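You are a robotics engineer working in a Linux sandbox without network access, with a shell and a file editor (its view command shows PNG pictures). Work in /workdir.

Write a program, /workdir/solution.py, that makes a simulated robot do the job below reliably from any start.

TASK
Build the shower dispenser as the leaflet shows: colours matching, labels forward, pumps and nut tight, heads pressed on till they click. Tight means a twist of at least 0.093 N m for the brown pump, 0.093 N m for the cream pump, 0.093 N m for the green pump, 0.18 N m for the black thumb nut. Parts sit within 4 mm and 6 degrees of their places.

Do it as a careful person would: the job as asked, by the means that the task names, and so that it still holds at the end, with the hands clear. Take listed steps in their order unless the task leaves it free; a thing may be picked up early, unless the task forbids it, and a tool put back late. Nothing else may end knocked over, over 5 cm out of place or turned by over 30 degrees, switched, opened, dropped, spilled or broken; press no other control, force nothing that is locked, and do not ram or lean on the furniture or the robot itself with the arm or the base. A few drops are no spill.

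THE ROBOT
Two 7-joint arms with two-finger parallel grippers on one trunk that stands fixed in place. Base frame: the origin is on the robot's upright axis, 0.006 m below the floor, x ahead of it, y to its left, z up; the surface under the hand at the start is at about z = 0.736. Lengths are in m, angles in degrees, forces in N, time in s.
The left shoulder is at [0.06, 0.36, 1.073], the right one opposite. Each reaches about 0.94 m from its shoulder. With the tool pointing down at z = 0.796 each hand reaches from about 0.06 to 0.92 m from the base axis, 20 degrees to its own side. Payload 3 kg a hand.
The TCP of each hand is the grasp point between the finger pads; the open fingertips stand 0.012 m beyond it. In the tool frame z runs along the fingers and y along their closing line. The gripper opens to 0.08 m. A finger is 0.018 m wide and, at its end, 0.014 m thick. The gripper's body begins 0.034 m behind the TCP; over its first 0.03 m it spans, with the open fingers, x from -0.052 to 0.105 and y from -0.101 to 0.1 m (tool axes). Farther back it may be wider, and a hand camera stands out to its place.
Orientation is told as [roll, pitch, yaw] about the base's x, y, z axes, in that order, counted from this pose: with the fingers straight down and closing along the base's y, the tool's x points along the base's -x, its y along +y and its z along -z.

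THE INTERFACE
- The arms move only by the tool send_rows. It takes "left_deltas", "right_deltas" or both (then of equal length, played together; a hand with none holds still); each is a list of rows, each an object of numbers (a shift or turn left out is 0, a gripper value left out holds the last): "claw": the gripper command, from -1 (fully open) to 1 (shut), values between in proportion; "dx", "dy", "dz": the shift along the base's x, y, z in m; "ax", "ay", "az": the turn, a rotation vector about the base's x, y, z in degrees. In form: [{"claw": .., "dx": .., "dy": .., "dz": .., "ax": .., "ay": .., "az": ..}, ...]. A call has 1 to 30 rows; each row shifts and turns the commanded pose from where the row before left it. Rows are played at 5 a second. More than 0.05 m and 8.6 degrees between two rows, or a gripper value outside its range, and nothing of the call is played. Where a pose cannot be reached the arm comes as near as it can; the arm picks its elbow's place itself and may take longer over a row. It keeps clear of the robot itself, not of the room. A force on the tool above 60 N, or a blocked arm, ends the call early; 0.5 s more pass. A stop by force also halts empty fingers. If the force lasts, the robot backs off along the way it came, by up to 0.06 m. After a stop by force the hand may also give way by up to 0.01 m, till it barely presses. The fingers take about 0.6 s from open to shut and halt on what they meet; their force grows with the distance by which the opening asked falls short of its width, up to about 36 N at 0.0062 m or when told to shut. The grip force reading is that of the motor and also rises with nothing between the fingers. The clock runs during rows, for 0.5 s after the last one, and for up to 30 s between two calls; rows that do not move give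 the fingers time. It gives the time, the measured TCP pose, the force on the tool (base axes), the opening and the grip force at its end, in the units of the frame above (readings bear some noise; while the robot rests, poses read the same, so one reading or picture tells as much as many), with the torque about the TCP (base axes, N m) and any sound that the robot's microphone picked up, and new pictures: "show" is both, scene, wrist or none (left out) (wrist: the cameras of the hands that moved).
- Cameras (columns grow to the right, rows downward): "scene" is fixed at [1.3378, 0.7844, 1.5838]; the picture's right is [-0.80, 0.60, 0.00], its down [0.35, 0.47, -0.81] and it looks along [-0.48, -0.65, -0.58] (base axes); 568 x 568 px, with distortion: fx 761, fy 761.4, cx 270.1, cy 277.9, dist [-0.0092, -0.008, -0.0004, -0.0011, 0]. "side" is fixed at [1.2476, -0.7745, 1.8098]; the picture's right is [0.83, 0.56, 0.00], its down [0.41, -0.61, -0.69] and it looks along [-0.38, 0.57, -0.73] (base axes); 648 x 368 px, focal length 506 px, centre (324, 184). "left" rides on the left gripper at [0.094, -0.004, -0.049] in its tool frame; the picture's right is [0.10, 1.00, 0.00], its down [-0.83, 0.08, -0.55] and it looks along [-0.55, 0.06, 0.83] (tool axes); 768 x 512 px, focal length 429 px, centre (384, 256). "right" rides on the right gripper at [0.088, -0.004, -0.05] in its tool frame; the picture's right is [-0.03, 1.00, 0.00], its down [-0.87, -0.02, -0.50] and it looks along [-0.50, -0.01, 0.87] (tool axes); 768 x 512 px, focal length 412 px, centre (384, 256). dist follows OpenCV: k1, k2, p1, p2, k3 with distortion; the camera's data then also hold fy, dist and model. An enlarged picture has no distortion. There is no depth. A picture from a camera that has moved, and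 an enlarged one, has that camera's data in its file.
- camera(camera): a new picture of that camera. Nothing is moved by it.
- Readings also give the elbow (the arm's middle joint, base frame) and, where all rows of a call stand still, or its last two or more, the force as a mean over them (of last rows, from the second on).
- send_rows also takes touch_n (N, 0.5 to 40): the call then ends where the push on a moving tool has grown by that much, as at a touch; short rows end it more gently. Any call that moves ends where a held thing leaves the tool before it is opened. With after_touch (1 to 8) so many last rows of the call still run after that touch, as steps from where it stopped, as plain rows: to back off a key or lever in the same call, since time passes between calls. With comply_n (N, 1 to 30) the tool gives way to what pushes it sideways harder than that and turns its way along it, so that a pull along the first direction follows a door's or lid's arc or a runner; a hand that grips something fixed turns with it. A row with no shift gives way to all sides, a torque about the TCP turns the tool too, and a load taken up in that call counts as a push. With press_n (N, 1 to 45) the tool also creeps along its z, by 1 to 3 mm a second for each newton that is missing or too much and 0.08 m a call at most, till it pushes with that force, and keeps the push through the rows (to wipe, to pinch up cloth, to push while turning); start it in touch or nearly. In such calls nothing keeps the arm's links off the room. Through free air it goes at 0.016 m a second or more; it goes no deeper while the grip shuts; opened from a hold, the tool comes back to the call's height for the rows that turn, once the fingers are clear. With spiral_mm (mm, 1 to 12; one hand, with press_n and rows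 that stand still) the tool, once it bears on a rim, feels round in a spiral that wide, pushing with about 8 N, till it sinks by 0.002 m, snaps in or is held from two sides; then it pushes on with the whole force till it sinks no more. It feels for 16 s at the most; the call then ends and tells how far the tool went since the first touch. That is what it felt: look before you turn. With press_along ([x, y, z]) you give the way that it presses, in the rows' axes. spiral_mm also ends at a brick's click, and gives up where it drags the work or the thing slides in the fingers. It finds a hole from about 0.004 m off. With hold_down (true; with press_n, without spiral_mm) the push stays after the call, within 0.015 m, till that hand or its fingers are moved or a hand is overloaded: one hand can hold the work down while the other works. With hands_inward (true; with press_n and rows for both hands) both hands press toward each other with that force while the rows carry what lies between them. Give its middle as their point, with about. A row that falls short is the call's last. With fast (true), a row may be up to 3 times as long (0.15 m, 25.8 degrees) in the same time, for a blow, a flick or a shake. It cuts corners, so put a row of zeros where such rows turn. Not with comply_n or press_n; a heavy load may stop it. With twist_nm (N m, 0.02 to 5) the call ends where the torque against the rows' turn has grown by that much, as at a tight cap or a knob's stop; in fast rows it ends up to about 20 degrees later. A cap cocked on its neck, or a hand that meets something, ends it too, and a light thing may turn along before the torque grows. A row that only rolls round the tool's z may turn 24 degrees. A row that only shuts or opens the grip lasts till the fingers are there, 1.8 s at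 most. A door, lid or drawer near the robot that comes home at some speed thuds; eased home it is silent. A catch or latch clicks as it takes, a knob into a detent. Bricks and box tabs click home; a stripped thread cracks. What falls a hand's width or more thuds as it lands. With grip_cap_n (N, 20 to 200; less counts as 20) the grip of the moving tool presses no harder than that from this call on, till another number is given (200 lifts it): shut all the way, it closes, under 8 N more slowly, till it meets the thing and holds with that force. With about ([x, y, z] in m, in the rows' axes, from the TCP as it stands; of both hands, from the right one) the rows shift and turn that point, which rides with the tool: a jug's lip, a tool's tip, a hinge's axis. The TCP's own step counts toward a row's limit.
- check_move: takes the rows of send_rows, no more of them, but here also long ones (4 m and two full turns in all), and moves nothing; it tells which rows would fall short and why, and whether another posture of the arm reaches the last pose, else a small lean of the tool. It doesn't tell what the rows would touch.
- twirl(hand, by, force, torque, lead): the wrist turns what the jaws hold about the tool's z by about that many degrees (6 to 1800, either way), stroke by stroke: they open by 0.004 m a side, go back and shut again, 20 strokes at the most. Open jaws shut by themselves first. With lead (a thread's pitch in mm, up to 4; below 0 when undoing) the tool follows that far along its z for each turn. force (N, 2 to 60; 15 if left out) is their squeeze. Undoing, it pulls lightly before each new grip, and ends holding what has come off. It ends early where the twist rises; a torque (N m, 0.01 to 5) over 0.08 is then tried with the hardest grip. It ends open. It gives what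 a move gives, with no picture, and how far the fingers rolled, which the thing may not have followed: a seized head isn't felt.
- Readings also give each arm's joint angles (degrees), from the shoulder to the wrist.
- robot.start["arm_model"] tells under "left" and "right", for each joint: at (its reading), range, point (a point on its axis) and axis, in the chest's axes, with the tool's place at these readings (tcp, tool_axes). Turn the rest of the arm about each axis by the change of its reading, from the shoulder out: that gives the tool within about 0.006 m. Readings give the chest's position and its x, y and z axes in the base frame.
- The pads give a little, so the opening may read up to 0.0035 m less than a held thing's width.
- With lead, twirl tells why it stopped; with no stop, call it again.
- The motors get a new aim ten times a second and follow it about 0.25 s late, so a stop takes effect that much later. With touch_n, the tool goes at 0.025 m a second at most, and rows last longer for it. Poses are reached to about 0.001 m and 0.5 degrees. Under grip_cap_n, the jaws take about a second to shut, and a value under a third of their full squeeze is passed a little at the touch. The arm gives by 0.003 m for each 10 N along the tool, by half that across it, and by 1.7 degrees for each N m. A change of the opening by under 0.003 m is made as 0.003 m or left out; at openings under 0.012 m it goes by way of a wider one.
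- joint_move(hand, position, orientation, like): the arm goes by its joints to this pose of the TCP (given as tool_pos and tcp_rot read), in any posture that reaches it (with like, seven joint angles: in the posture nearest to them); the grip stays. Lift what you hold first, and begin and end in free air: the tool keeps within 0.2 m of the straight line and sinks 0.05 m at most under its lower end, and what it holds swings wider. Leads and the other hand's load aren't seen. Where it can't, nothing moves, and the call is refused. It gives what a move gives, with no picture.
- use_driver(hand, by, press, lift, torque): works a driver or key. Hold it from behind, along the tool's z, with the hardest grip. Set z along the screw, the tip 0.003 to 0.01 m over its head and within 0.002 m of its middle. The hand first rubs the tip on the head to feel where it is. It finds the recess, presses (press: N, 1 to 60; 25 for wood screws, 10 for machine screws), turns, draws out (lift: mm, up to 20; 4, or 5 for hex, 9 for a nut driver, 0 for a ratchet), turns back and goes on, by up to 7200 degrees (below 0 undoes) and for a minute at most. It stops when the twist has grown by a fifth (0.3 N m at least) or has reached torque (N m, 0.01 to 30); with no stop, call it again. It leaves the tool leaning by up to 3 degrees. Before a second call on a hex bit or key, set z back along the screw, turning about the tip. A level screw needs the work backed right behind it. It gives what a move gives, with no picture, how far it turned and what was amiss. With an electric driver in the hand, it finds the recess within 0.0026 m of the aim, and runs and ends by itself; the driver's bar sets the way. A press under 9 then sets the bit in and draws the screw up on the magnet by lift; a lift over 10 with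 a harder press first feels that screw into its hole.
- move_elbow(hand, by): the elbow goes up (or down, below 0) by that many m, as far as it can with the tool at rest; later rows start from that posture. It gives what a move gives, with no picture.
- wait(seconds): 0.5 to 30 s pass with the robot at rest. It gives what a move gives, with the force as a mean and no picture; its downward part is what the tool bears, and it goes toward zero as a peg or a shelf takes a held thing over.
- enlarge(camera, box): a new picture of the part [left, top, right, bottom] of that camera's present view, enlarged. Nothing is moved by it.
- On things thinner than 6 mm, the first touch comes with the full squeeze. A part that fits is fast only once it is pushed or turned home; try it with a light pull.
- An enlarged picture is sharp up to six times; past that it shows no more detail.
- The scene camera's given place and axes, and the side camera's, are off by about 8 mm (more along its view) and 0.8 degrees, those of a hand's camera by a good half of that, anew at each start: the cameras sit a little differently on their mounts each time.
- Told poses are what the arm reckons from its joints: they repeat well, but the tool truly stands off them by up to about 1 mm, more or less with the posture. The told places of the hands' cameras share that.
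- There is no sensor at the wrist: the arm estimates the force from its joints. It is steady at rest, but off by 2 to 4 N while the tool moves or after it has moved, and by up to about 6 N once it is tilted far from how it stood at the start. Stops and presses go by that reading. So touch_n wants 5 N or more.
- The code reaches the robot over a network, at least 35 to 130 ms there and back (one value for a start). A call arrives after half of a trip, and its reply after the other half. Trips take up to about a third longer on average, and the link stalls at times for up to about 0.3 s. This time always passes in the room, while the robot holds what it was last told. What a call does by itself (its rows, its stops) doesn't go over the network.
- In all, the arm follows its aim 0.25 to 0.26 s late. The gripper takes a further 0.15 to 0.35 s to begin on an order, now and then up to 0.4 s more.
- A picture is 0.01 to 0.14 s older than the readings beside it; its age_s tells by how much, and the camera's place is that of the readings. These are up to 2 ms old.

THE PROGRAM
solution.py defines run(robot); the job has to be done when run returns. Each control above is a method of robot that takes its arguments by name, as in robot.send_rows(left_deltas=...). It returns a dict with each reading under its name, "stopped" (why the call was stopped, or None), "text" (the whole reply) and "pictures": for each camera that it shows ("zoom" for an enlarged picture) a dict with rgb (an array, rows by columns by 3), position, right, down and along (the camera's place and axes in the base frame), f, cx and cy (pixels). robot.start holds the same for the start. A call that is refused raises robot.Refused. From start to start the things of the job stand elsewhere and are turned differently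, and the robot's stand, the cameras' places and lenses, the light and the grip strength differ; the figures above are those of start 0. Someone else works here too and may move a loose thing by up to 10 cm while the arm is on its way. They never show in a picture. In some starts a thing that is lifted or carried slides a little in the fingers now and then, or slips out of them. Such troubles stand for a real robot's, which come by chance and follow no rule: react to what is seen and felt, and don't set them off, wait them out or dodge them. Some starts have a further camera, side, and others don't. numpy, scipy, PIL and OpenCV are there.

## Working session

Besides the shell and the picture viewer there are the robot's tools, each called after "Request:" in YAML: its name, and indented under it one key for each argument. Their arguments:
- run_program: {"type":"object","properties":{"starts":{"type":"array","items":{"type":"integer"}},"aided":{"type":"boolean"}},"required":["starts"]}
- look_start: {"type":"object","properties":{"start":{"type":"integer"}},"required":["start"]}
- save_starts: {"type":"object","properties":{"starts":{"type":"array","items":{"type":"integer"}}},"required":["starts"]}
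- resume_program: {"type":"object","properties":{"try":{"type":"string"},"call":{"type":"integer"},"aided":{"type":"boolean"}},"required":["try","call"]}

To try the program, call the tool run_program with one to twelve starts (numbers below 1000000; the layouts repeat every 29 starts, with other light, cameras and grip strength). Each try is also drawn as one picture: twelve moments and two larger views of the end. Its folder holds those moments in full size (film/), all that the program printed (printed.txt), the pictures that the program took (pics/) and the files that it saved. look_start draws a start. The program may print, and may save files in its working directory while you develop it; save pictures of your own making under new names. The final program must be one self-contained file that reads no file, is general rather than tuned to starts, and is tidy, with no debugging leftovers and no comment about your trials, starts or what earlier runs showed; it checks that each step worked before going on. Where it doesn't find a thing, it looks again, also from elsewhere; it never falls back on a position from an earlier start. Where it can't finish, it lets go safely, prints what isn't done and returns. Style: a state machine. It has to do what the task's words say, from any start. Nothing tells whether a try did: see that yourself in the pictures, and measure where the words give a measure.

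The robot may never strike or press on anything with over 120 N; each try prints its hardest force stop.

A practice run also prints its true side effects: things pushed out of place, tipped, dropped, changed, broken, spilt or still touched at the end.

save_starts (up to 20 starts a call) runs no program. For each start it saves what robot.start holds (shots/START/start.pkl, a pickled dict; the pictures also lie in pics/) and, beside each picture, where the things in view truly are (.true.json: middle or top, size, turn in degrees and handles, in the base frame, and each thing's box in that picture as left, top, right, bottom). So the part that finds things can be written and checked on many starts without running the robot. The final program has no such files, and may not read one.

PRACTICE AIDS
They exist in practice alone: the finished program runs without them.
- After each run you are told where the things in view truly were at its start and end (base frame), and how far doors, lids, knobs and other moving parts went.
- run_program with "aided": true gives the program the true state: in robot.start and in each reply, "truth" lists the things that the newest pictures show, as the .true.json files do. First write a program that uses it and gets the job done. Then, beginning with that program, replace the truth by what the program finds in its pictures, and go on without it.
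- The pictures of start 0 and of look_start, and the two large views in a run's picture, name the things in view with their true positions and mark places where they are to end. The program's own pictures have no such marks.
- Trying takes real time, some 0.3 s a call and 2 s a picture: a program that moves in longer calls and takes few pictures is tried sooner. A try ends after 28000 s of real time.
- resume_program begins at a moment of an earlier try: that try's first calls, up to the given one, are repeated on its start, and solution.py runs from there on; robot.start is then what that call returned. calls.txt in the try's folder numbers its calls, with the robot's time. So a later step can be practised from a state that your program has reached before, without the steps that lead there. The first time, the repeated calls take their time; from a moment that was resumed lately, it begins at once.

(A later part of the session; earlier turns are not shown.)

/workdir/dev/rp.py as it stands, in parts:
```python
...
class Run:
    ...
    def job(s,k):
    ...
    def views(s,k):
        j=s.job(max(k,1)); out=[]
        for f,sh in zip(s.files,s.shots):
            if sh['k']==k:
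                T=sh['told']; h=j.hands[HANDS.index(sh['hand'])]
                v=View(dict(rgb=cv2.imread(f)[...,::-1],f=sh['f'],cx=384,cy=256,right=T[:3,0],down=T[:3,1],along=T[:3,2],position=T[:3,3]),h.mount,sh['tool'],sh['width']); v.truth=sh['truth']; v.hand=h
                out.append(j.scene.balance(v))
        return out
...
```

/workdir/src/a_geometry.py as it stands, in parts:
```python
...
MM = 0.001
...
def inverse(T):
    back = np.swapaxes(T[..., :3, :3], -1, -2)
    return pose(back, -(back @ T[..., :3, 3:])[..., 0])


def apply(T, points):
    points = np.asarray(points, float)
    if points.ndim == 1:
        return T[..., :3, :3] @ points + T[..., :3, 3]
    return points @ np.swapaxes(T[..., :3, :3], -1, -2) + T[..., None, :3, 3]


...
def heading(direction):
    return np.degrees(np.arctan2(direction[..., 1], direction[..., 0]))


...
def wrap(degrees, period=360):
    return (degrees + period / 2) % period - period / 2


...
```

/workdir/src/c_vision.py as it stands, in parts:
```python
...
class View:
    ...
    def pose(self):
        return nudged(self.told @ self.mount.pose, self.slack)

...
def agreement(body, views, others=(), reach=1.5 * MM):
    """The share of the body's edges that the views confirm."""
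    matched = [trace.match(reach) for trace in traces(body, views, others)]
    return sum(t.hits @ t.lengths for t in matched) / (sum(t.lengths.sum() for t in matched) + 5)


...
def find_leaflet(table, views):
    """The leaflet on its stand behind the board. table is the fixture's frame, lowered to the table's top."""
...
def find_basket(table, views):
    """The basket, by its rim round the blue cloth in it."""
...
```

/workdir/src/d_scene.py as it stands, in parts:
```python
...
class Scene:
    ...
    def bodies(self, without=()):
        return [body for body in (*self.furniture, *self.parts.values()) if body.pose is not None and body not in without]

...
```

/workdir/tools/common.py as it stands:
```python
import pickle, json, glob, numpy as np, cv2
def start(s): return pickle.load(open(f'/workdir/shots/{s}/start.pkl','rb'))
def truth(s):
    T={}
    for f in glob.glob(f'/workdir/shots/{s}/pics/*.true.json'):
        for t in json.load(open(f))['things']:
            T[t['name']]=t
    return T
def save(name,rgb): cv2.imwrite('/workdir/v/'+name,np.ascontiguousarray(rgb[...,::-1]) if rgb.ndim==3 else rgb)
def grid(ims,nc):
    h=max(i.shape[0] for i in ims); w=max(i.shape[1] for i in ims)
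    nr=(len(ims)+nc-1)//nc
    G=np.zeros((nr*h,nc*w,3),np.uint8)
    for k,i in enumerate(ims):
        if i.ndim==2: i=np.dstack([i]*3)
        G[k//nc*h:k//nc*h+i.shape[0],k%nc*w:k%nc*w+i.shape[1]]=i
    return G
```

```bash
cd /workdir; cat src/c_vision.py
```

```text
from b_models import *
# ---------------------------------------------------------------- pictures

class Mount:
    """What is known of one camera: the correction of its told place, and how it shows the board and the table."""

    def __init__(self):
        self.pose, self.board, self.wood = np.eye(4), np.log([110, 125, 110]), np.array([0.4, 0.24, -0.2])


class View:
    """A picture with its camera."""

    def __init__(self, picture, mount=None, tool=None, width=None):
        self.rgb, self.f = np.ascontiguousarray(picture["rgb"]), picture["f"]
        self.centre = np.array([picture["cx"], picture["cy"]]) - 0.5
        self.size = np.array(self.rgb.shape[1::-1])
        axes = np.array([picture["right"], picture["down"], picture["along"]]).T
        self.told = pose(Rotation.from_matrix(axes).as_matrix(), picture["position"])
        self.mount, self.slack, self.tool, self.width = mount or Mount(), np.zeros(6), tool, width
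        self.blinds = [] if tool is None else [Body(gripper_shape(width), tool)]

    @cached_property
    def smooth(self):
        return cv2.GaussianBlur(self.rgb.astype(np.float32), (0, 0), 0.8)

    @property
    def pose(self):
        return nudged(self.told @ self.mount.pose, self.slack)

    @property
    def eye(self):
        return self.pose[:3, 3]

    def project(self, points):
        """Pixels and depths of points."""
        place = self.pose
        local = (points - place[:3, 3]) @ place[:3, :3]
        return self.centre + self.f * local[..., :2] / np.maximum(local[..., 2:], 1e-3), local[..., 2]

    def within(self, pixels, border=4):
        return ((pixels > border) & (pixels < self.size - 1 - border)).all(-1)

    def sees(self, points, bodies=(), swell=1 * MM):
        seen, eye = self.within(self.project(points)[0]), self.eye
        for body, margin in [(b, 3 * MM) for b in self.blinds] + [(b, swell) for b in bodies]:
            seen[seen] = ~body.hides(points[seen], eye, margin)
        return seen

    def colours(self, points):
        return sample(self.smooth, self.project(points)[0])

    def balance(self, board, wood):
        """Takes the colours at these points of the board and of the table as the measure of all others."""
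        if len(board) > 20:
            self.mount.board = np.median(np.log(self.colours(board) + 8), axis=0)
        self.board = self.mount.board
        if len(board) > 20 and len(wood) > 20:
            self.mount.wood = np.median(self.hues(wood), axis=1)
        self.wood = self.mount.wood

    def hues(self, points):
        """Light, redness and blueness at these points, as logarithms against the board's."""
        red, green, blue = np.moveaxis(np.log(self.colours(points) + 8) - self.board, -1, 0)
        return (red + green + blue) / 3, red - green, blue - green

    def shows(self, colour, points):
        """How likely it is that this colour is what shows at each point."""
        (light, red, blue), (wood_light, wood_red, wood_blue) = self.hues(points), self.wood
        margins = {"green": (-0.08 - red - blue, 0.05 - red, 0.02 - blue),
                   "brown": (red - max(0.2, wood_red - 0.03), (wood_light - 0.15 - light) / 3),
                   "cream": ((light - 0.1) / 3, 0.55 * (wood_red - wood_blue) + 0.04 - red + blue, red + blue - 0.03),
                   "black": ((-0.12 - light) / 3, red + blue - 0.08, blue + 0.05),
                   "steel": (red + blue - 0.07, blue + 0.04, red - 0.02),
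                   "blue": (blue - 0.08, 0.04 - red)}[colour]
        return special.expit(np.array(margins) / 0.02).prod(0)

    def fingertips(self):
        """The trace of the camera's own fingertips, which does not depend on where the arm stands."""
        rigid = copy.copy(self)
        rigid.slack, rigid.blinds = np.zeros(6), []
        return traces(Body(fingertip_shape(self.width), self.tool), [rigid])

    @cached_property
    def edge_distances(self):
        """For eight directions, the distance from each pixel to an edge that runs that way, in quarter pixels."""
        roots = 2 * np.sqrt(cv2.GaussianBlur(self.smooth, (0, 0), 0.7) + 15)
        grey = unit(roots)
        slopes = [cv2.Sobel(roots, -1, *order, scale=0.25) for order in ((1, 0), (0, 1))]
        gx, gy = (2.4 * g - 1.4 * grey * (g * grey).sum(-1, keepdims=True) for g in slopes)
        double = ((gx + 1j * gy) ** 2).mean(-1)
        slope = 100 * np.sqrt(double)
        edges = cv2.Canny(slope.real.astype(np.int16), slope.imag.astype(np.int16), 35, 75, L2gradient=True) > 0
        way = np.angle(-double, deg=True) / 2
        maps = [cv2.distanceTransform(np.uint8(~edges | (np.abs(wrap(way - 22.5 * k, 180)) > 24)), cv2.DIST_L2, 3)
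                for k in range(8)]
        return np.uint8(np.minimum(maps, 63) * 4)

    def edges(self, pixels, normals, reach):
        """Offsets along the normals to the likeliest edge within reach pixels, and how clear each is (0 to 1)."""
        steps = np.arange(-np.ceil(reach) - 2, np.ceil(reach) + 2.5)
        aside = np.array([-1.5, 0, 1.5])[:, None, None, None] * (normals[:, ::-1] * [1, -1])[:, None]
        strips = sample(self.smooth, pixels[:, None] + steps[:, None] * normals[:, None] + aside)
        middle = strips.mean(0)
        across = contrast(middle[:, 2:], middle[:, :-2])
        sideways = contrast(strips[0], strips[2])[:, 2:-2] / 1.5
        before, here, after = across[:, :-2], across[:, 1:-1], across[:, 2:]
        strength = here / np.sqrt(middle[:, 2:-2].mean(-1) + 15)
        clear = ((here >= before) & (here > after) & (here > 1.7 * sideways)) * strength ** 2 / (strength ** 2 + 0.4)
        best = (clear * (1 + 0.1 * np.log1p(strength)) * np.exp(-(steps[2:-2] / reach) ** 2)).argmax(1)
        a, b, c, clear = (values[np.arange(len(best)), best] for values in (before, here, after, clear))
        return steps[best + 2] + np.clip(0.5 * (a - c) / np.minimum(a - 2 * b + c, -1e-6), -0.5, 0.5), clear


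def sample(image, pixels):
    flat = np.clip(pixels, -9999, 9999).reshape(-1, 2).astype(np.float32)
    padded = np.vstack([flat, np.zeros((256 - len(flat) % 256, 2), np.float32)]).reshape(-1, 256, 2)
    values = cv2.remap(image, padded, None, cv2.INTER_LINEAR, borderMode=cv2.BORDER_REPLICATE)
    return values.reshape((-1,) + image.shape[2:])[:len(flat)].reshape(pixels.shape[:-1] + image.shape[2:])


def contrast(a, b):
    """How much two colours differ; a change of hue counts for more than a change of light."""
    change, grey = a - b, a + b + 1
    light = np.einsum("...k,...k", change, grey) ** 2 / np.einsum("...k,...k", grey, grey)
    return np.sqrt(np.maximum(light + 6 * (np.einsum("...k,...k", change, change) - light), 0) / 3)


class Trace:
    """The edges of a body that a view should show."""

    def __init__(self, body, view, others=(), most=400):
        self.body, self.view = body, view
        shape, eye = body.shape, apply(inverse(body.pose), view.eye)
        index = np.flatnonzero(shape.outline(eye))
        index = index[view.within(view.project(apply(body.pose, shape.points[index]))[0])]
        stride = len(index) // most + 1
        index = index[::stride]
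        index = index[~shape.hides(shape.points[index], eye)]
        self.index = index[view.sees(apply(body.pose, shape.points[index]), [b for b in others if b is not body])]
        sight = unit(eye - shape.points[self.index])
        self.lengths = shape.lengths[self.index] * norm(np.cross(shape.tangents[self.index], sight))

    def match(self, reach, growth=1.0):
        """Seeks each edge within reach metres of where it should be."""
        body, view = self.body, self.view
        self.points = apply(body.pose, body.shape.points[self.index] * growth)
        self.pixels, depths = view.project(self.points)
        ahead = view.project(self.points + 1e-4 * body.shape.tangents[self.index] @ body.pose[:3, :3].T)[0]
        self.normals = unit(ahead - self.pixels)[:, ::-1] * [1, -1]
        self.reach = float(np.clip(reach * view.f / np.median(depths), 1.5, 40))
        self.offsets, self.clear = view.edges(self.pixels, self.normals, self.reach)
        spread = 0.35 * self.reach
        self.weights = self.lengths * self.clear / (1 + (self.offsets / spread) ** 2) / (spread + 0.5) ** 2
        slant = ((self.pixels - view.centre) * self.normals).sum(1) / view.f
        self.slopes = np.c_[self.normals, -slant] * (view.f / depths[:, None]) @ view.pose[:3, :3].T
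        return self

    def rates(self, origin):
        """Pixels of offset for each unit of a shift, and of a turn about origin."""
        return np.c_[self.slopes, np.cross(self.points - origin, self.slopes)]

    @property
    def hits(self):
        return self.clear * np.exp(-(self.offsets / (0.75 * self.reach)) ** 2)


def traces(body, views, others=(), most=400):
    return [trace for trace in (Trace(body, view, others, most) for view in views) if len(trace.index) > 5]


def agreement(body, views, others=(), reach=1.5 * MM):
    """The share of the body's edges that the views confirm."""
    matched = [trace.match(reach) for trace in traces(body, views, others)]
    return sum(t.hits @ t.lengths for t in matched) / (sum(t.lengths.sum() for t in matched) + 5)


def likeness(shape, poses, moves, views, others=(), blur=3 * MM):
    """A quick guess of agreement() for each of many poses near one place, after each of these moves."""
    centre = apply(poses, shape.middle).mean(0)
    falloff = np.arange(256, dtype=np.float32) / 4
    hits, total = np.zeros((len(poses), len(moves))), np.full(len(poses), 1e-6)
    for view in views:
        middle, depth = view.project(centre)
        if depth < 0.03 or not view.within(middle, -shape.radius * view.f / depth):
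            continue
        eyes = apply(inverse(poses), view.eye)
        weights = shape.outline(eyes) * shape.lengths * np.sqrt(1.001 - (unit(eyes) @ shape.tangents.T) ** 2)
        sums, count = weights.sum(1), 64
        marks = (np.cumsum(sums) - sums)[:, None] + sums[:, None] * (np.arange(count) + 0.5) / count
        index = np.searchsorted(np.cumsum(weights), marks) % weights.shape[1]
        points = apply(poses, shape.points[index])
        pixels = view.project(points)[0]
        ahead = view.project(apply(poses, (shape.points + 1e-4 * shape.tangents)[index]))[0]
        way = np.round(heading(ahead - pixels) / 22.5).astype(np.int32) % 8
        seen = view.sees(points.reshape(-1, 3), others).reshape(index.shape).astype(np.float32)
        spots = pixels.round().astype(np.int32) @ np.int32([1, view.size[0]]) + way * np.int32(view.size.prod())
        steps = (view.project(centre + moves)[0] - middle).round().astype(np.int32) @ np.int32([1, view.size[0]])
        near = np.exp(-(falloff * np.float32(depth / (blur * view.f))) ** 2)
        found = near[view.edge_distances.take(spots[..., None] + steps, mode="clip")]
        hits += (seen[:, None] @ found)[:, 0]
        total += seen.sum(1)
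    return hits / (0.7 * total + 0.3 * total.max() + 5)[:, None]


def likeliest(shape, poses, moves, *sight):
    scores = likeness(shape, poses, moves, *sight) - norm(moves)
    which, move = np.unravel_index(scores.argmax(), scores.shape)
    return shift(moves[move]) @ poses[which]


# How far a body may be off its supposed pose, along and about three axes.
FREE = (0.01, 0.01, 0.01, 0.3, 0.3, 0.3)
LEVEL = (0.01, 0.01, 1e-6, 1e-6, 1e-6, 0.3)
NUDGED = (0.003, 0.003, 1e-6, 1e-6, 1e-6, 0.05)
SHIFTED = (0.003, 0.003, 0.0003, 1e-6, 1e-6, 1e-6)
PINCHED = np.array([0.002, 0.001, 0.002, 0.02, 0.005, 0.05])


def fit(body, views, reaches, others=(), freedom=FREE, axes=np.eye(3), stretch=False, riders=()):
    """Moves a body, with the riders on it, till its edges lie on those of the views.

    reaches: how far edges are sought (mm), round by round. With stretch the body may also seem larger or
    smaller than its shape; gives that factor.
    """
    first, growth = body.pose, 1.0
    both = np.kron(np.eye(2), axes)
    prior = np.eye(7) * (400 if stretch else 1e14)
    prior[:6, :6] = both @ np.diag(np.array(freedom) ** -2.0) @ both.T
    for reach in reaches:
        shown = [trace for member in (body, *riders) for trace in traces(member, views, others)]
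        for _ in range(2):
            normal, pull, origin = prior.copy(), prior[:, :6] @ difference(body.pose, first), body.pose[:3, 3]
            for trace in shown:
                trace.match(reach * MM, growth)
                rates = np.c_[trace.rates(origin), (trace.slopes * (trace.points - origin)).sum(1)]
                normal += rates.T @ (rates * trace.weights[:, None])
                pull += rates.T @ (trace.weights * trace.offsets)
            step = np.linalg.solve(normal, pull)
            growth += step[6]
            body.move(step, riders)
    return growth


# ---------------------------------------------------------------- the fixture

TABLE_HEIGHT = 0.736
SLACK = np.array([0.5 * MM] * 3 + [0.001] * 3)


def find_board(views):
    """A rough pose of the work board: the large oblong that is greener and darker than the wood round it."""
    cell = 0.008
    xs, ys = np.arange(0.1, 1.3, cell), np.arange(-1.0, 1.0, cell)
    floor = np.stack(np.meshgrid(xs, ys, [TABLE_HEIGHT], indexing="ij"), -1)[:, :, 0]
    votes, counts = np.zeros((2,) + floor.shape[:2], np.float32)
    for view in views:
        pixels = view.project(floor)[0]
        seen = view.within(pixels)
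        colour = np.log(sample(cv2.blur(view.smooth, (5, 5)), pixels) + 4)
        green, light = colour[..., 1] - colour[..., 0], colour[..., 0]
        if seen.sum() > 500:
            wood = seen & (light >= np.percentile(light[seen], 60))
            green, light = green - np.median(green[wood]), light - np.median(light[wood])
            votes += seen * np.where((green > 0.07) & (light < -0.25) & (light > -1.4), 1, -1)
            counts += seen
    votes /= np.maximum(counts, 1)
    patch = np.stack(np.meshgrid(*[np.arange(-55, 56) * cell] * 2, [0], indexing="ij"), -1)[:, :, 0]
    half = np.array([np.ptp(BOARD_X), np.ptp(BOARD_Y)]) * MM / 2
    best = (-np.inf, None)
    for yaw in range(0, 180, 2):
        outside = (np.abs(patch @ turn(Z, yaw)[:3, :2]) - half).max(-1)
        mask = (outside < 0) * 1.0 - ((outside > 0.01) & (outside < 0.06))
        score = cv2.filter2D(votes, -1, (mask / np.abs(mask).sum()).astype(np.float32), borderType=cv2.BORDER_CONSTANT)
        if score.max() > best[0]:
            best = (score.max(), shift(floor.reshape(-1, 3)[score.argmax()]) @ turn(Z, yaw))
    return best[1] if best[0] > 0.25 else None


def calibrate(fixture, views, tips, reaches, others=()):
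    """Fits the places of the cameras and, given fingertips to go by, the fixture's pose and size. Gives its growth."""
    mounts = list({id(view.mount): view.mount for view in views}.values())
    growth = 1.0
    for reach in reaches:
        shown = traces(fixture, views, others, 900)
        slack = SLACK if reach < 4 else SLACK / 100
        spreads = np.concatenate([[0.02, 0.02, 0.02, 1e-7, 1e-7, 0.1, 0.05] if tips else [1e-7] * 7]
                                 + [[0.004] * 3 + [0.01] * 3] * len(mounts) + [slack] * len(shown))
        for _ in range(2):
            normal = np.diag(spreads ** -2.0)
            pull = -normal @ np.concatenate([np.zeros(7)] + [difference(np.eye(4), m.pose) for m in mounts]
                                            + [trace.view.slack for trace in shown])
            for k, trace in enumerate(shown):
                trace.match(reach * MM, growth)
                camera, origin = trace.view.pose, fixture.pose[:3, 3]
                own = -trace.rates(camera[:3, 3])
                rates = np.c_[trace.rates(origin), (trace.slopes * (trace.points - origin)).sum(1),
                              own @ np.kron(np.eye(2), camera[:3, :3]), own]
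                at = np.r_[0:7, 7 + 6 * mounts.index(trace.view.mount) + np.arange(6),
                           7 + 6 * (len(mounts) + k) + np.arange(6)]
                normal[np.ix_(at, at)] += rates.T @ (rates * trace.weights[:, None])
                pull[at] += rates.T @ (trace.weights * trace.offsets)
            for trace in tips:
                camera = trace.match(MM).view.pose
                rates = -trace.rates(camera[:3, 3]) @ np.kron(np.eye(2), camera[:3, :3])
                at = 7 + 6 * mounts.index(trace.view.mount) + np.arange(6)
                normal[np.ix_(at, at)] += rates.T @ (rates * trace.weights[:, None])
                pull[at] += rates.T @ (trace.weights * trace.offsets)
            step = np.linalg.solve(normal, pull)
            fixture.pose, growth = nudged(fixture.pose, step), growth * (1 + step[6])
            steps = step[7:].reshape(-1, 6)
            for mount, move in zip(mounts, steps):
                mount.pose = mount.pose @ nudged(np.eye(4), move)
            for trace, move in zip(shown, steps[len(mounts):]):
                trace.view.slack = trace.view.slack + move
    return growth


def seat_camera(tips):
    """Shifts a hand's camera till it sees its own fingertips where they are."""
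    body, mount = tips[0].body, tips[0].view.mount
    mount.pose = np.eye(4)
    depths, moves = box([0], [0], np.arange(-18, 19) * MM), box(*[np.arange(-14, 14, 0.5) * MM] * 2, [0])
    score = -(norm(depths[:, None] + moves) / 0.04) ** 2 * len(tips)
    for trace in tips:
        axes = trace.view.pose[:3, :3].T
        score += likeness(body.shape, shift(depths @ axes) @ trace.body.pose, moves @ axes, [trace.view], blur=0.6 * MM)
    depth, move = np.unravel_index(score.argmax(), score.shape)
    mount.pose = shift(-depths[depth] - moves[move])


def find_fixture(rough, views):
    """The fixture and the kit's scale, or None. This calibrates the cameras of the views."""
    tips = [trace for view in views for trace in view.fingertips()]
    for least, scale in itertools.product((0.68, 0.55), (1.0, 1.06, 0.95)):
        for view in views:
            view.slack = np.zeros(6)
        for mount in {trace.view.mount for trace in tips}:
            seat_camera([trace for trace in tips if trace.view.mount is mount])
        board = Body(board_shape(scale), rough @ shift([0, -np.mean(BOARD_Y) * MM, 0]))
        for reaches in ((35, 25, 18), (15, 12, 8, 5)):
            scale *= calibrate(board, views, tips, reaches)
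            board.shape = board_shape(scale)
        shape = fixture_shape(scale)
        ways = [Body(shape, about(board.middle, turn(Z, yaw)) @ board.pose) for yaw in (0, 180)]
        fixture = max(ways, key=lambda body: agreement(body, views, reach=5 * MM))
        for reaches in ((8, 6, 4), (3, 2, 1.2)):
            scale *= calibrate(fixture, views, tips, reaches)
            fixture.shape = fixture_shape(scale)
        if agreement(fixture, views) > least:
            return fixture, scale
    return None


# ---------------------------------------------------------------- the things round the board

def edge_support(starts, ends, views):
    """How well the views show a straight edge between each of these pairs of points."""
    points = np.linspace(*np.broadcast_arrays(starts, ends), 24)
    hits = total = 0
    for view in views:
        pixels = view.project(points)[0]
        seen = view.within(pixels)
        way = np.round(heading(pixels[-1] - pixels[0]) / 22.5).astype(int) % 8
        column, row = np.moveaxis(np.clip(pixels.round(), 0, view.size - 1).astype(int), -1, 0)
        hits = hits + (seen * np.exp(-(view.edge_distances[way, row, column] / 8) ** 2)).sum(0)
        total = total + seen.sum(0)
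    return hits / (total + 20)


def find_leaflet(table, views):
    """The leaflet on its stand behind the board. table is the fixture's frame, lowered to the table's top."""
    places = table @ shift(box([0], np.arange(0.125, 0.3, 0.002), [0]))[:, None] @ turn(Z, np.arange(-15, 15, 0.5))
    support = edge_support(apply(places, -0.17 * X), apply(places, 0.17 * X), views)
    foot = places[np.unravel_index(support.argmax(), support.shape)]
    ends = []
    for side in (-1, 1):
        corners = box(side * np.arange(0.08, 0.36, 0.001), [0], [0])
        support = edge_support(apply(foot, corners), apply(foot, corners + [0, 0.11, 0.204]), views)
        ends.append(corners[np.flatnonzero(support > 0.55 * support.max())[-1], 0] - side * 1.5 * MM)
    scale = (ends[1] - ends[0]) / 0.391
    leaflet = Body(leaflet_shape(scale), foot @ shift([np.mean(ends), 0.086 * scale, 0]))
    leaflet.shape = leaflet_shape(scale * fit(leaflet, views, (4, 3), freedom=LEVEL, stretch=True))
    return leaflet if 0.85 < scale < 1.35 else None


def find_basket(table, views):
    """The basket, by its rim round the blue cloth in it."""
    cells = box(np.arange(-0.9, 0.9, 0.01), np.arange(-0.4, 0.4, 0.01), [0.04])
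    blue = np.zeros(len(cells))
    for view in (view for view in views if view.tool is not None):
        blue += view.sees(apply(table, cells)) * (view.shows("blue", apply(table, cells)) - 0.5)
    if (blue > 0).sum() < 30:
        return None
    cloth = np.median(cells[blue > 0], axis=0) * [1, 1, 0]
    offsets, heights, best = np.arange(0.08, 0.2, 0.0015), np.arange(0.072, 0.105, 0.002), (0, None)
    for yaw in np.arange(-10, 11):
        place = table @ shift(cloth) @ turn(Z, yaw)
        sides, middles = place @ turn(Z, [0, 90, 180, 270]), box(offsets, [0], heights)
        support = edge_support(apply(sides, middles - 0.08 * Y), apply(sides, middles + 0.08 * Y), views)
        likely = np.abs(offsets - np.array([0.12, 0.155, 0.12, 0.155])[:, None]) < 0.04
        support = (support.reshape(4, len(offsets), -1) + 0.3 * offsets[:, None]) * likely[..., None]
        score = support.max(1).sum(0)
        if score.max() > best[0]:
            east, north, west, south = offsets[support[..., score.argmax()].argmax(1)] + 2 * MM
            shape = basket_shape((east + west) / 2 / MM, (north + south) / 2 / MM, heights[score.argmax()] / MM + 1)
            best = (score.max(), Body(shape, place @ shift([(east - west) / 2, (north - south) / 2, 0])))
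    return best[1]
```

```bash
cd /workdir/dev; export OPENBLAS_NUM_THREADS=1; cat ../src/b_models.py; python rp.py 034_start13 0
```

```text
from a_geometry import *
# ---------------------------------------------------------------- the kit

# Proportions of the kit in millimetres. Its true size, like every place, is measured anew at each start.
# The fixture (board, holder and rack) has its origin on the board under the holder's middle,
# x along the row of pockets towards the rack, and y to the back.
BOARD_X, BOARD_Y, BOARD_DEPTH = (-347.5, 347.5), (-170.8, 110.5), 8.8
POCKETS = np.array([(x, -11.4, 7.0) for x in (-62, 0, 62)])
POCKET_RIM, TAG_Y = 41.8, -39.5
POST = np.array([0, 35.6, 104.2])
STUD_TOP = 119.7
RACK_HOLES = np.array([(238.6 + x, 49.6, 69.1) for x in (-60, 0, 60)])
BOTTLE_HALF, SHOULDER, MOUTH = 22.5, 80.1, 91.7
LABEL_ROWS = (51.3, 57.4, 62.0)  # the name, and the blank rows under and over it
COLLAR_RADIUS, COLLAR, BOSS_TOP, STEM_TOP, TUBE_END = 14.86, 16.9, 25.1, 42.9, -65.8
HEAD_RADIUS, HEAD = 12.05, 18.6
NUT_RADIUS, NUT = 11.6, 15.0
PLATE_HALF, PLATE_BACK, PLATE, LIP_Y, LIP = 89.3, 60.0, 2.0, -22.2, 15.3
SEAT_HEIGHTS = {"bottle": 0.0, "pump": 80.8, "head": 113.9}
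PUMP_PERCH = 7.0  # how far above its seat a pump rests before it is screwed home


def rod(a, b, radius):
    a, b = np.array(a, float), np.array(b, float)
    return apply(frame(b - a, X, a), lathe([(radius, 0), (radius, norm(b - a))], sides=12))


def board_shape(scale):
    return Shape([box(BOARD_X, BOARD_Y, (-BOARD_DEPTH, 0))], scale=scale, spacing=8)


def bench_pieces():
    """The solids and marks of the board with its rack."""
    rack_x, rack_y, rack_z = RACK_HOLES[1]
    across = (rack_y - 21.5, rack_y + 21.5)
    solids = [box(BOARD_X, BOARD_Y, (-BOARD_DEPTH, 0)),
              box((rack_x - 88, rack_x + 88), across, (rack_z - 7, rack_z)),
              box((rack_x - 88, rack_x - 81), across, (0, rack_z - 7)),
              box((rack_x + 81, rack_x + 88), across, (0, rack_z - 7))]
    return solids, [(ring(7.55, z, x, y, 16), Z) for x, y, z in RACK_HOLES]


def holder_pieces():
    row = POCKETS[1, 1]
    solids = [np.vstack([oblong(103, 51.2, z, 10.6) for z in (0, 6)]),
              box((-91.9, 91.9), (row - 26.6, row + 26.6), (6, POCKET_RIM)),
              lathe([(6.45, 6), (6.45, POST[2])], *POST[:2], sides=24),
              lathe([(2.6, POST[2]), (2.6, STUD_TOP - 0.8), (1.8, STUD_TOP)], *POST[:2], sides=12)]
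    return solids, [(oblong(23.45, 23.45, POCKET_RIM, 0, x, y), Z) for x, y, _ in POCKETS]


def fixture_shape(scale):
    return Shape(*(a + b for a, b in zip(bench_pieces(), holder_pieces())), scale, spacing=4)


def stud_shape(scale):
    return Shape(holder_pieces()[0][-1:], [(ring(1.8, STUD_TOP, *POST[:2], 12), Z)], scale, spacing=0.7)


def bottle_shape(scale):
    profile = [(2.3, 0), (0.7, 0.7), (0, 2.3), (0, SHOULDER - 3.6), (1.05, SHOULDER - 1.05), (3.6, SHOULDER)]
    body = np.vstack([oblong(BOTTLE_HALF - inset, BOTTLE_HALF - inset, z, 6.8 - inset) for inset, z in profile])
    return Shape([body, lathe([(10.8, SHOULDER), (10.8, MOUTH)])], [(ring(8.27, MOUTH), Z)], scale, grain=3)


def pump_shape(scale):
    return Shape([lathe([(COLLAR_RADIUS, 0), (COLLAR_RADIUS, COLLAR - 1.2), (COLLAR_RADIUS - 1.2, COLLAR)]),
                  lathe([(6.55, COLLAR), (6.55, BOSS_TOP - 0.6), (5.95, BOSS_TOP)], sides=20),
                  lathe([(3.15, BOSS_TOP), (3.15, STEM_TOP - 0.5), (2.65, STEM_TOP)], sides=12),
                  lathe([(5.65, 0), (5.65, -14.7), (2.2, -24.2)], sides=20),
                  lathe([(1.9, -24.2), (1.9, TUBE_END)], sides=12)], [(ring(11.6, 0), -Z)], scale)


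def head_shape(scale):
    cap = lathe([(HEAD_RADIUS - inset, HEAD - drop) for inset, drop in
                 [(0, HEAD), (0, 2.65), (0.35, 1.3), (1.3, 0.35), (2.65, 0)]])
    nozzle = [rod((0, -11, 14), (0, -33.1, 13.85), 3.15), rod((0, -32.3, 14.15), (0, -36.6, 10.2), 3.15)]
    return Shape([cap] + nozzle, [(ring(3.3, 0, sides=12), -Z)], scale)


def nut_shape(scale):
    bore = [(ring(2.8, NUT, sides=12), Z), (ring(2.8, 0, sides=12), -Z)]
    return Shape([lathe([(NUT_RADIUS, 4.3), (NUT_RADIUS, NUT)]), lathe([(7.5, 0), (7.5, 4.3)])], bore, scale)


def plate_shape(scale):
    length = (-PLATE_HALF, PLATE_HALF)
    marks = []
    for z, normal in ((PLATE, Z), (0, -Z)):
        marks += [(ring(8.55, z, x, sides=20), normal) for x in POCKETS[:, 0]]
        marks.append((ring(3.63, z, 0, POST[1] - POCKETS[1, 1], 12), normal))
    return Shape([box(length, (LIP_Y + 1, PLATE_BACK), (0, PLATE)), box(length, (LIP_Y - 1, LIP_Y + 1), (0, LIP))],
                 marks, scale, spacing=3, grain=3)


def leaflet_shape(scale):
    profile = ((-87, 2), (-84, 0), (47, 250), (50, 248.5), (92, 0))
    return Shape([[(x, y, z) for x in (-195.5, 195.5) for y, z in profile]], scale=scale, spacing=8, grain=5)


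def basket_shape(half_x, half_y, height):
    return Shape([np.vstack([oblong(half_x, half_y, z, 15) for z in (0, height)])], spacing=8, grain=5)


PART_SHAPES = {"plate": plate_shape, "bottle": bottle_shape, "pump": pump_shape, "nut": nut_shape,
               "head": head_shape}


def gripper_shape(width):
    """The fingers, for what they hide in their own camera's pictures."""
    solids = []
    for side in (-1, 1):
        pad = box((-9, 9), (0, 14.5), (-6, 12))
        link = np.vstack([box((-9, 9), (7, 14.5), [-6]), box((-10.5, 10.5), (10, 24.5), (-23, -34))])
        solids += [(corners + [0, width / MM / 2, 0]) * [1, side, 1] for corners in (pad, link)]
    return Shape(solids)


def fingertip_shape(width):
    """The lines on the fingertips by which a hand's camera is calibrated."""
    lines = [((9.65, -4), (9.65, 7)), ((14.6, -4), (14.6, 7)), ((3, 9.9), (13, 9.9))]
    return Shape([], [([(8.75, side * (width / MM / 2 + y), z) for y, z in ends], X)
                      for ends in lines for side in (-1, 1)], spacing=1)
```

View /workdir/v/a.png

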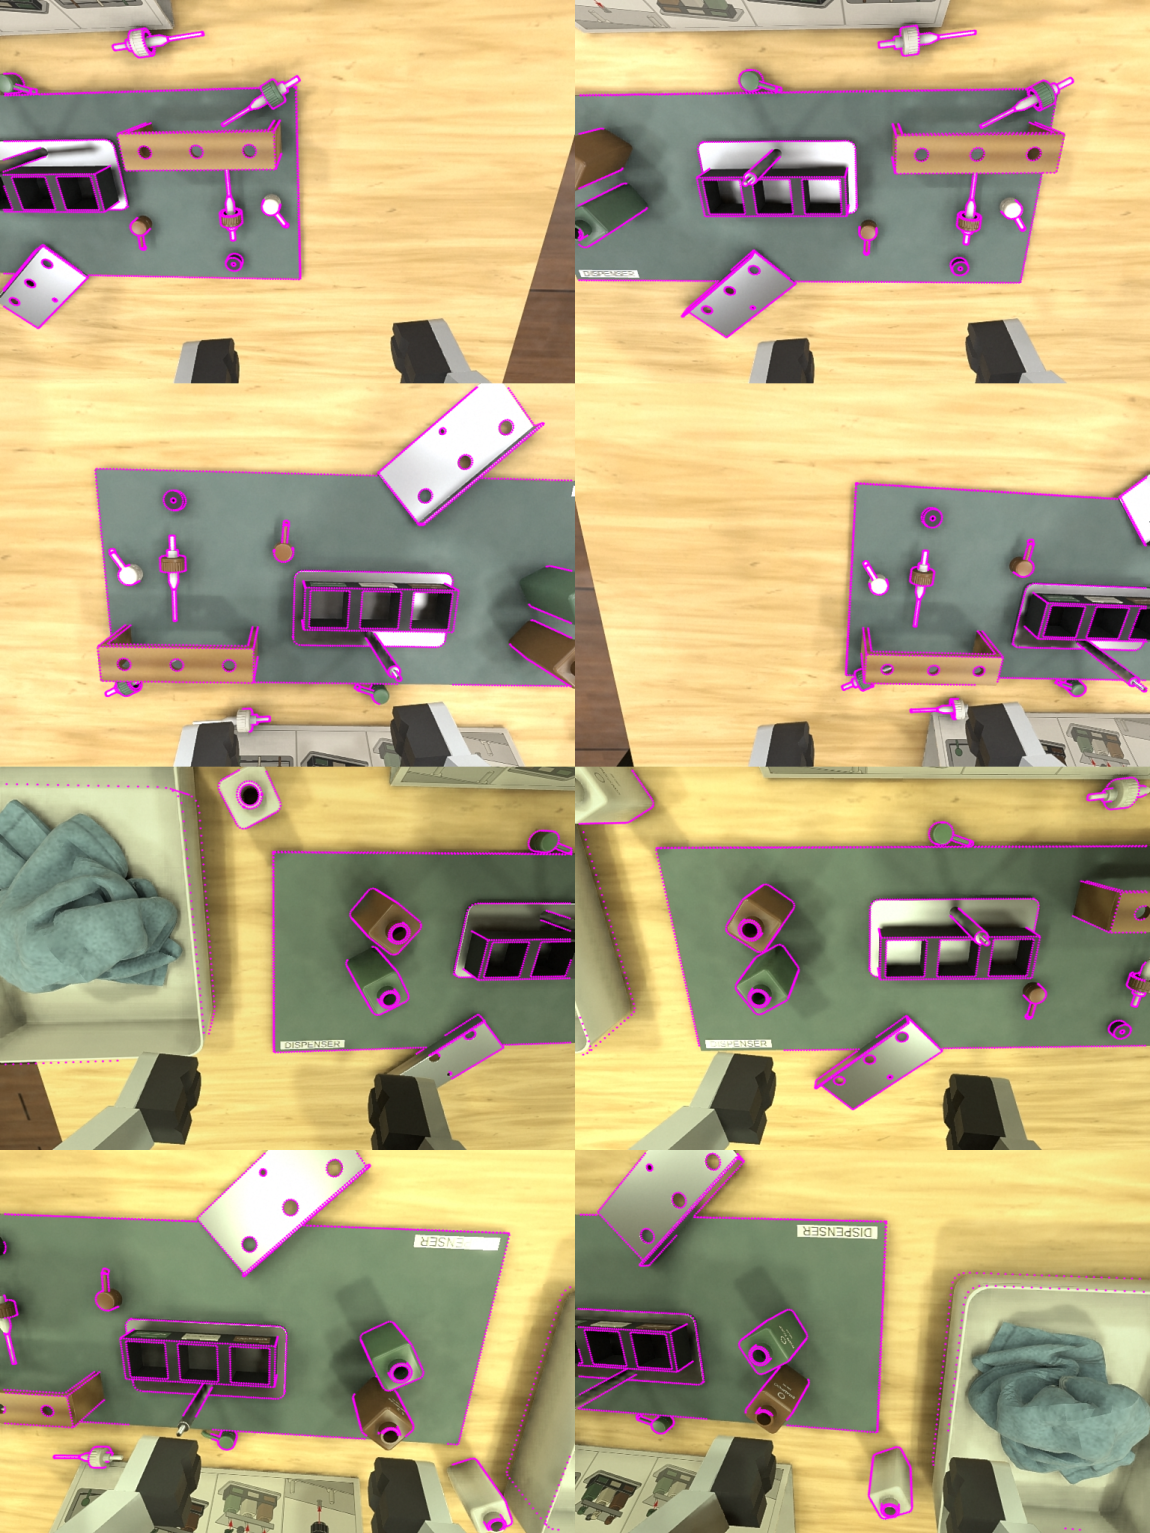

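```bash
cd /workdir/dev; export OPENBLAS_NUM_THREADS=1; cat > t60.py <<'E'
# leaflet finder over recorded surveys
from rp import *
for name in sys.argv[1:]:
    try:
        R=Run(name); vs=R.views(0); j=R.job(1); S=j.scene
    except Exception as e: print(name,'skip',repr(e)[:50]); continue
    t=[v for n,v in vs[-1].truth.items() if 'leaflet' in n]
    if not t: print(name,'no truth'); continue
    t=t[0]; L=find_leaflet(S.table,vs)
    loc=apply(inverse(S.table),np.array(t['centre']))
    b=[v for n,v in vs[-1].truth.items() if 'basket' in n]
    B=find_basket(S.table,vs)
    print(name,'true',(loc/MM).round(),round(wrap(t['yaw']-heading(S.table[:3,0])),1),np.array(t['size'])*1000,'unit %.3f'%(S.unit/MM),'| found',None if L is None else (((L.middle-t['centre'])/MM).round(),round(wrap(heading(L.pose[:3,0])-t['yaw']),1),round(agreement(L,vs,S.bodies()),2)),
      '| basket',b and (None if B is None else ((B.middle-b[0]['centre'])/MM).round()), b and (apply(inverse(S.table),np.array(b[0]['centre']))/MM).round())
E
python t60.py $(ls ../runs | grep -E '^0(2[4-9]|3)' )
```

```text
024_start0 true [ -0. 259. 123.] -0.5 [391. 179. 247.] unit 0.997 | found (array([-1.,  1.,  2.]), 0.2, 0.53) | basket [-0.  5.  2.] [-556.   50.   43.]
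024_start2 true [ 36. 273. 123.] -0.5 [392. 180. 247.] unit 1.043 | found (array([-2.,  1.,  3.]), 0.1, 0.0) | basket [1. 2. 2.] [-555.   49.   41.]
025_start0 true [ -0. 259. 123.] -0.5 [391. 179. 247.] unit 0.997 | found (array([-2.,  0.,  2.]), 0.4, 0.0) | basket [-1. -2. -2.] [-556.   50.   43.]
025_start2 true [ 36. 273. 123.] -0.5 [392. 180. 247.] unit 1.043 | found (array([-2.,  0.,  3.]), 0.1, 0.0) | basket [1. 1. 2.] [-555.   49.   41.]
026_start2 skip FileNotFoundError(2, 'No such file or directory')
027_start0 true [ -0. 259. 123.] -0.5 [391. 179. 247.] unit 0.997 | found (array([-1.,  1.,  2.]), 0.1, 0.0) | basket [ 0. -1. -1.] [-556.   51.   43.]
027_start1 true [  0. 260. 133.] -0.4 [421. 193. 266.] unit 0.994 | found (array([-4., -1.,  2.]), 0.6, 0.0) | basket [-1. 10.  1.] [-554.   50.   41.]
027_start2 true [ 36. 273. 123.] -0.5 [392. 180. 247.] unit 1.043 | found (array([-2.,  0.,  3.]), 0.1, 0.0) | basket [-1.  0.  1.] [-555.   49.   41.]
027_start3 true [-23. 238. 126.] 3.6 [403. 185. 255.] unit 1.062 | found (array([ 5., -1.,  3.]), 0.0, 0.0) | basket [ 2. -0.  1.] [-555.   47.   41.]
028_start1 true [  0. 260. 133.] -0.4 [421. 193. 266.] unit 0.994 | found (array([-4., -0.,  2.]), 0.6, 0.0) | basket [-4.  5. -2.] [-554.   50.   41.]
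028_start3 true [-23. 238. 126.] 3.6 [403. 185. 255.] unit 1.062 | found (array([ 5., -0.,  3.]), -0.0, 0.0) | basket [ 1. -2.  2.] [-555.   47.   41.]
028_start4 true [ -0. 259. 135.] 0.2 [427. 196. 270.] unit 1.038 | found (array([-2.,  0.,  2.]), -0.4, 0.0) | basket [  4. -22.  -2.] [-555.   48.   41.]
028_start7 true [-33. 250. 128.] 0.0 [407. 187. 257.] unit 0.995 | found (array([-3., -1.,  2.]), 0.0, 0.0) | basket [  5. -25.   1.] [-555.   50.   44.]
029_start4 skip FileNotFoundError(2, 'No such file or directory')
030_start14 true [-41. 255. 128.] -2.4 [405. 186. 256.] unit 1.049 | found (array([-0., -0.,  2.]), -0.0, 0.65) | basket [-1. -3. -1.] [-554.   49.   43.]
030_start28 true [  8. 248. 130.] -4.6 [411. 188. 259.] unit 0.984 | found (array([-2.,  1.,  2.]), 0.2, 0.0) | basket [1. 1. 1.] [-555.   51.   43.]
030_start3 true [-23. 238. 126.] 3.6 [403. 185. 255.] unit 1.062 | found (array([ 5., -1.,  3.]), 0.1, 0.0) | basket [ 6.  3. -1.] [-555.   47.   41.]
030_start7 true [-33. 250. 128.] 0.1 [407. 187. 257.] unit 0.995 | found (array([-3., -1.,  2.]), 0.0, 0.0) | basket [  5. -27.   0.] [-555.   50.   44.]
031_start0 skip FileNotFoundError(2, 'No such file or directory')
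032_start1 true [  0. 260. 133.] -0.4 [421. 193. 266.] unit 0.995 | found (array([-4., -0.,  2.]), 0.6, 0.0) | basket [  4. -27.   1.] [-554.   50.   41.]
032_start14 true [-41. 255. 127.] -2.4 [405. 186. 256.] unit 1.047 | found (array([0., 0., 2.]), -0.1, 0.63) | basket [1. 3. 2.] [-554.   49.   42.]
032_start15 true [ 80. 276. 128.] 1.2 [404. 185. 255.] unit 1.011 | found (array([-2.,  0.,  2.]), -0.0, 0.0) | basket [2. 2. 0.] [-556.   51.   43.]
032_start16 true [  6. 265. 128.] 1.4 [407. 187. 257.] unit 0.983 | found (array([-3.,  1.,  2.]), 0.4, 0.0) | basket [-2.  1.  0.] [-555.   51.   41.]
032_start17 true [ 30. 270. 137.] -1.4 [434. 199. 274.] unit 1.028 | found (array([-4.,  1.,  2.]), 0.3, 0.0) | basket [-1. -2. -0.] [-555.   49.   44.]
032_start4 true [ -0. 259. 135.] 0.2 [427. 196. 270.] unit 1.037 | found (array([-2.,  0.,  2.]), -0.5, 0.0) | basket [  3. -22.  -3.] [-556.   48.   41.]
032_start8 true [-34. 268. 129.] 0.2 [409. 187. 258.] unit 1.060 | found (array([ 3., -2.,  2.]), 0.1, 0.0) | basket [ 0. -2.  0.] [-556.   48.   41.]
032_start9 true [ -6. 249. 142.] 1.8 [451. 207. 285.] unit 1.020 | found (array([-1.,  0.,  2.]), 0.2, 0.0) | basket [1. 3. 1.] [-555.   50.   40.]
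033_start10 skip FileNotFoundError(2, 'No such file or directory')
033_start11 skip FileNotFoundError(2, 'No such file or directory')
034_start12 true [  0. 260. 127.] -0.0 [401. 184. 254.] unit 0.991 | found (array([-2.,  0.,  2.]), -0.4, 0.0) | basket [ 1. -3. -1.] [-555.   52.   43.]
034_start13 true [ -7. 273. 132.] -0.3 [415. 191. 262.] unit 0.987 | found None | basket [ 21. -20.   0.] [-556.   51.   42.]
034_start18 true [-38. 266. 129.] 2.9 [410. 188. 259.] unit 1.065 | found (array([-4., -1.,  2.]), -0.4, 0.56) | basket [  3. -24.   1.] [-555.   47.   44.]
034_start19 true [ -0. 261. 141.] -0.1 [447. 205. 282.] unit 1.017 | found (array([ 2., -1.,  2.]), -0.2, 0.0) | basket [ 3.  1. -2.] [-555.   49.   44.]
034_start5 true [ 28. 267. 137.] 0.2 [437. 200. 276.] unit 1.049 | found None | basket [16.  0.  0.] [-556.   49.   40.]
034_start6 true [ -0. 259. 143.] -0.0 [448. 206. 283.] unit 1.066 | found (array([-3.,  2.,  1.]), -0.4, 0.0) | basket [-2.  2. -0.] [-555.   47.   45.]
```

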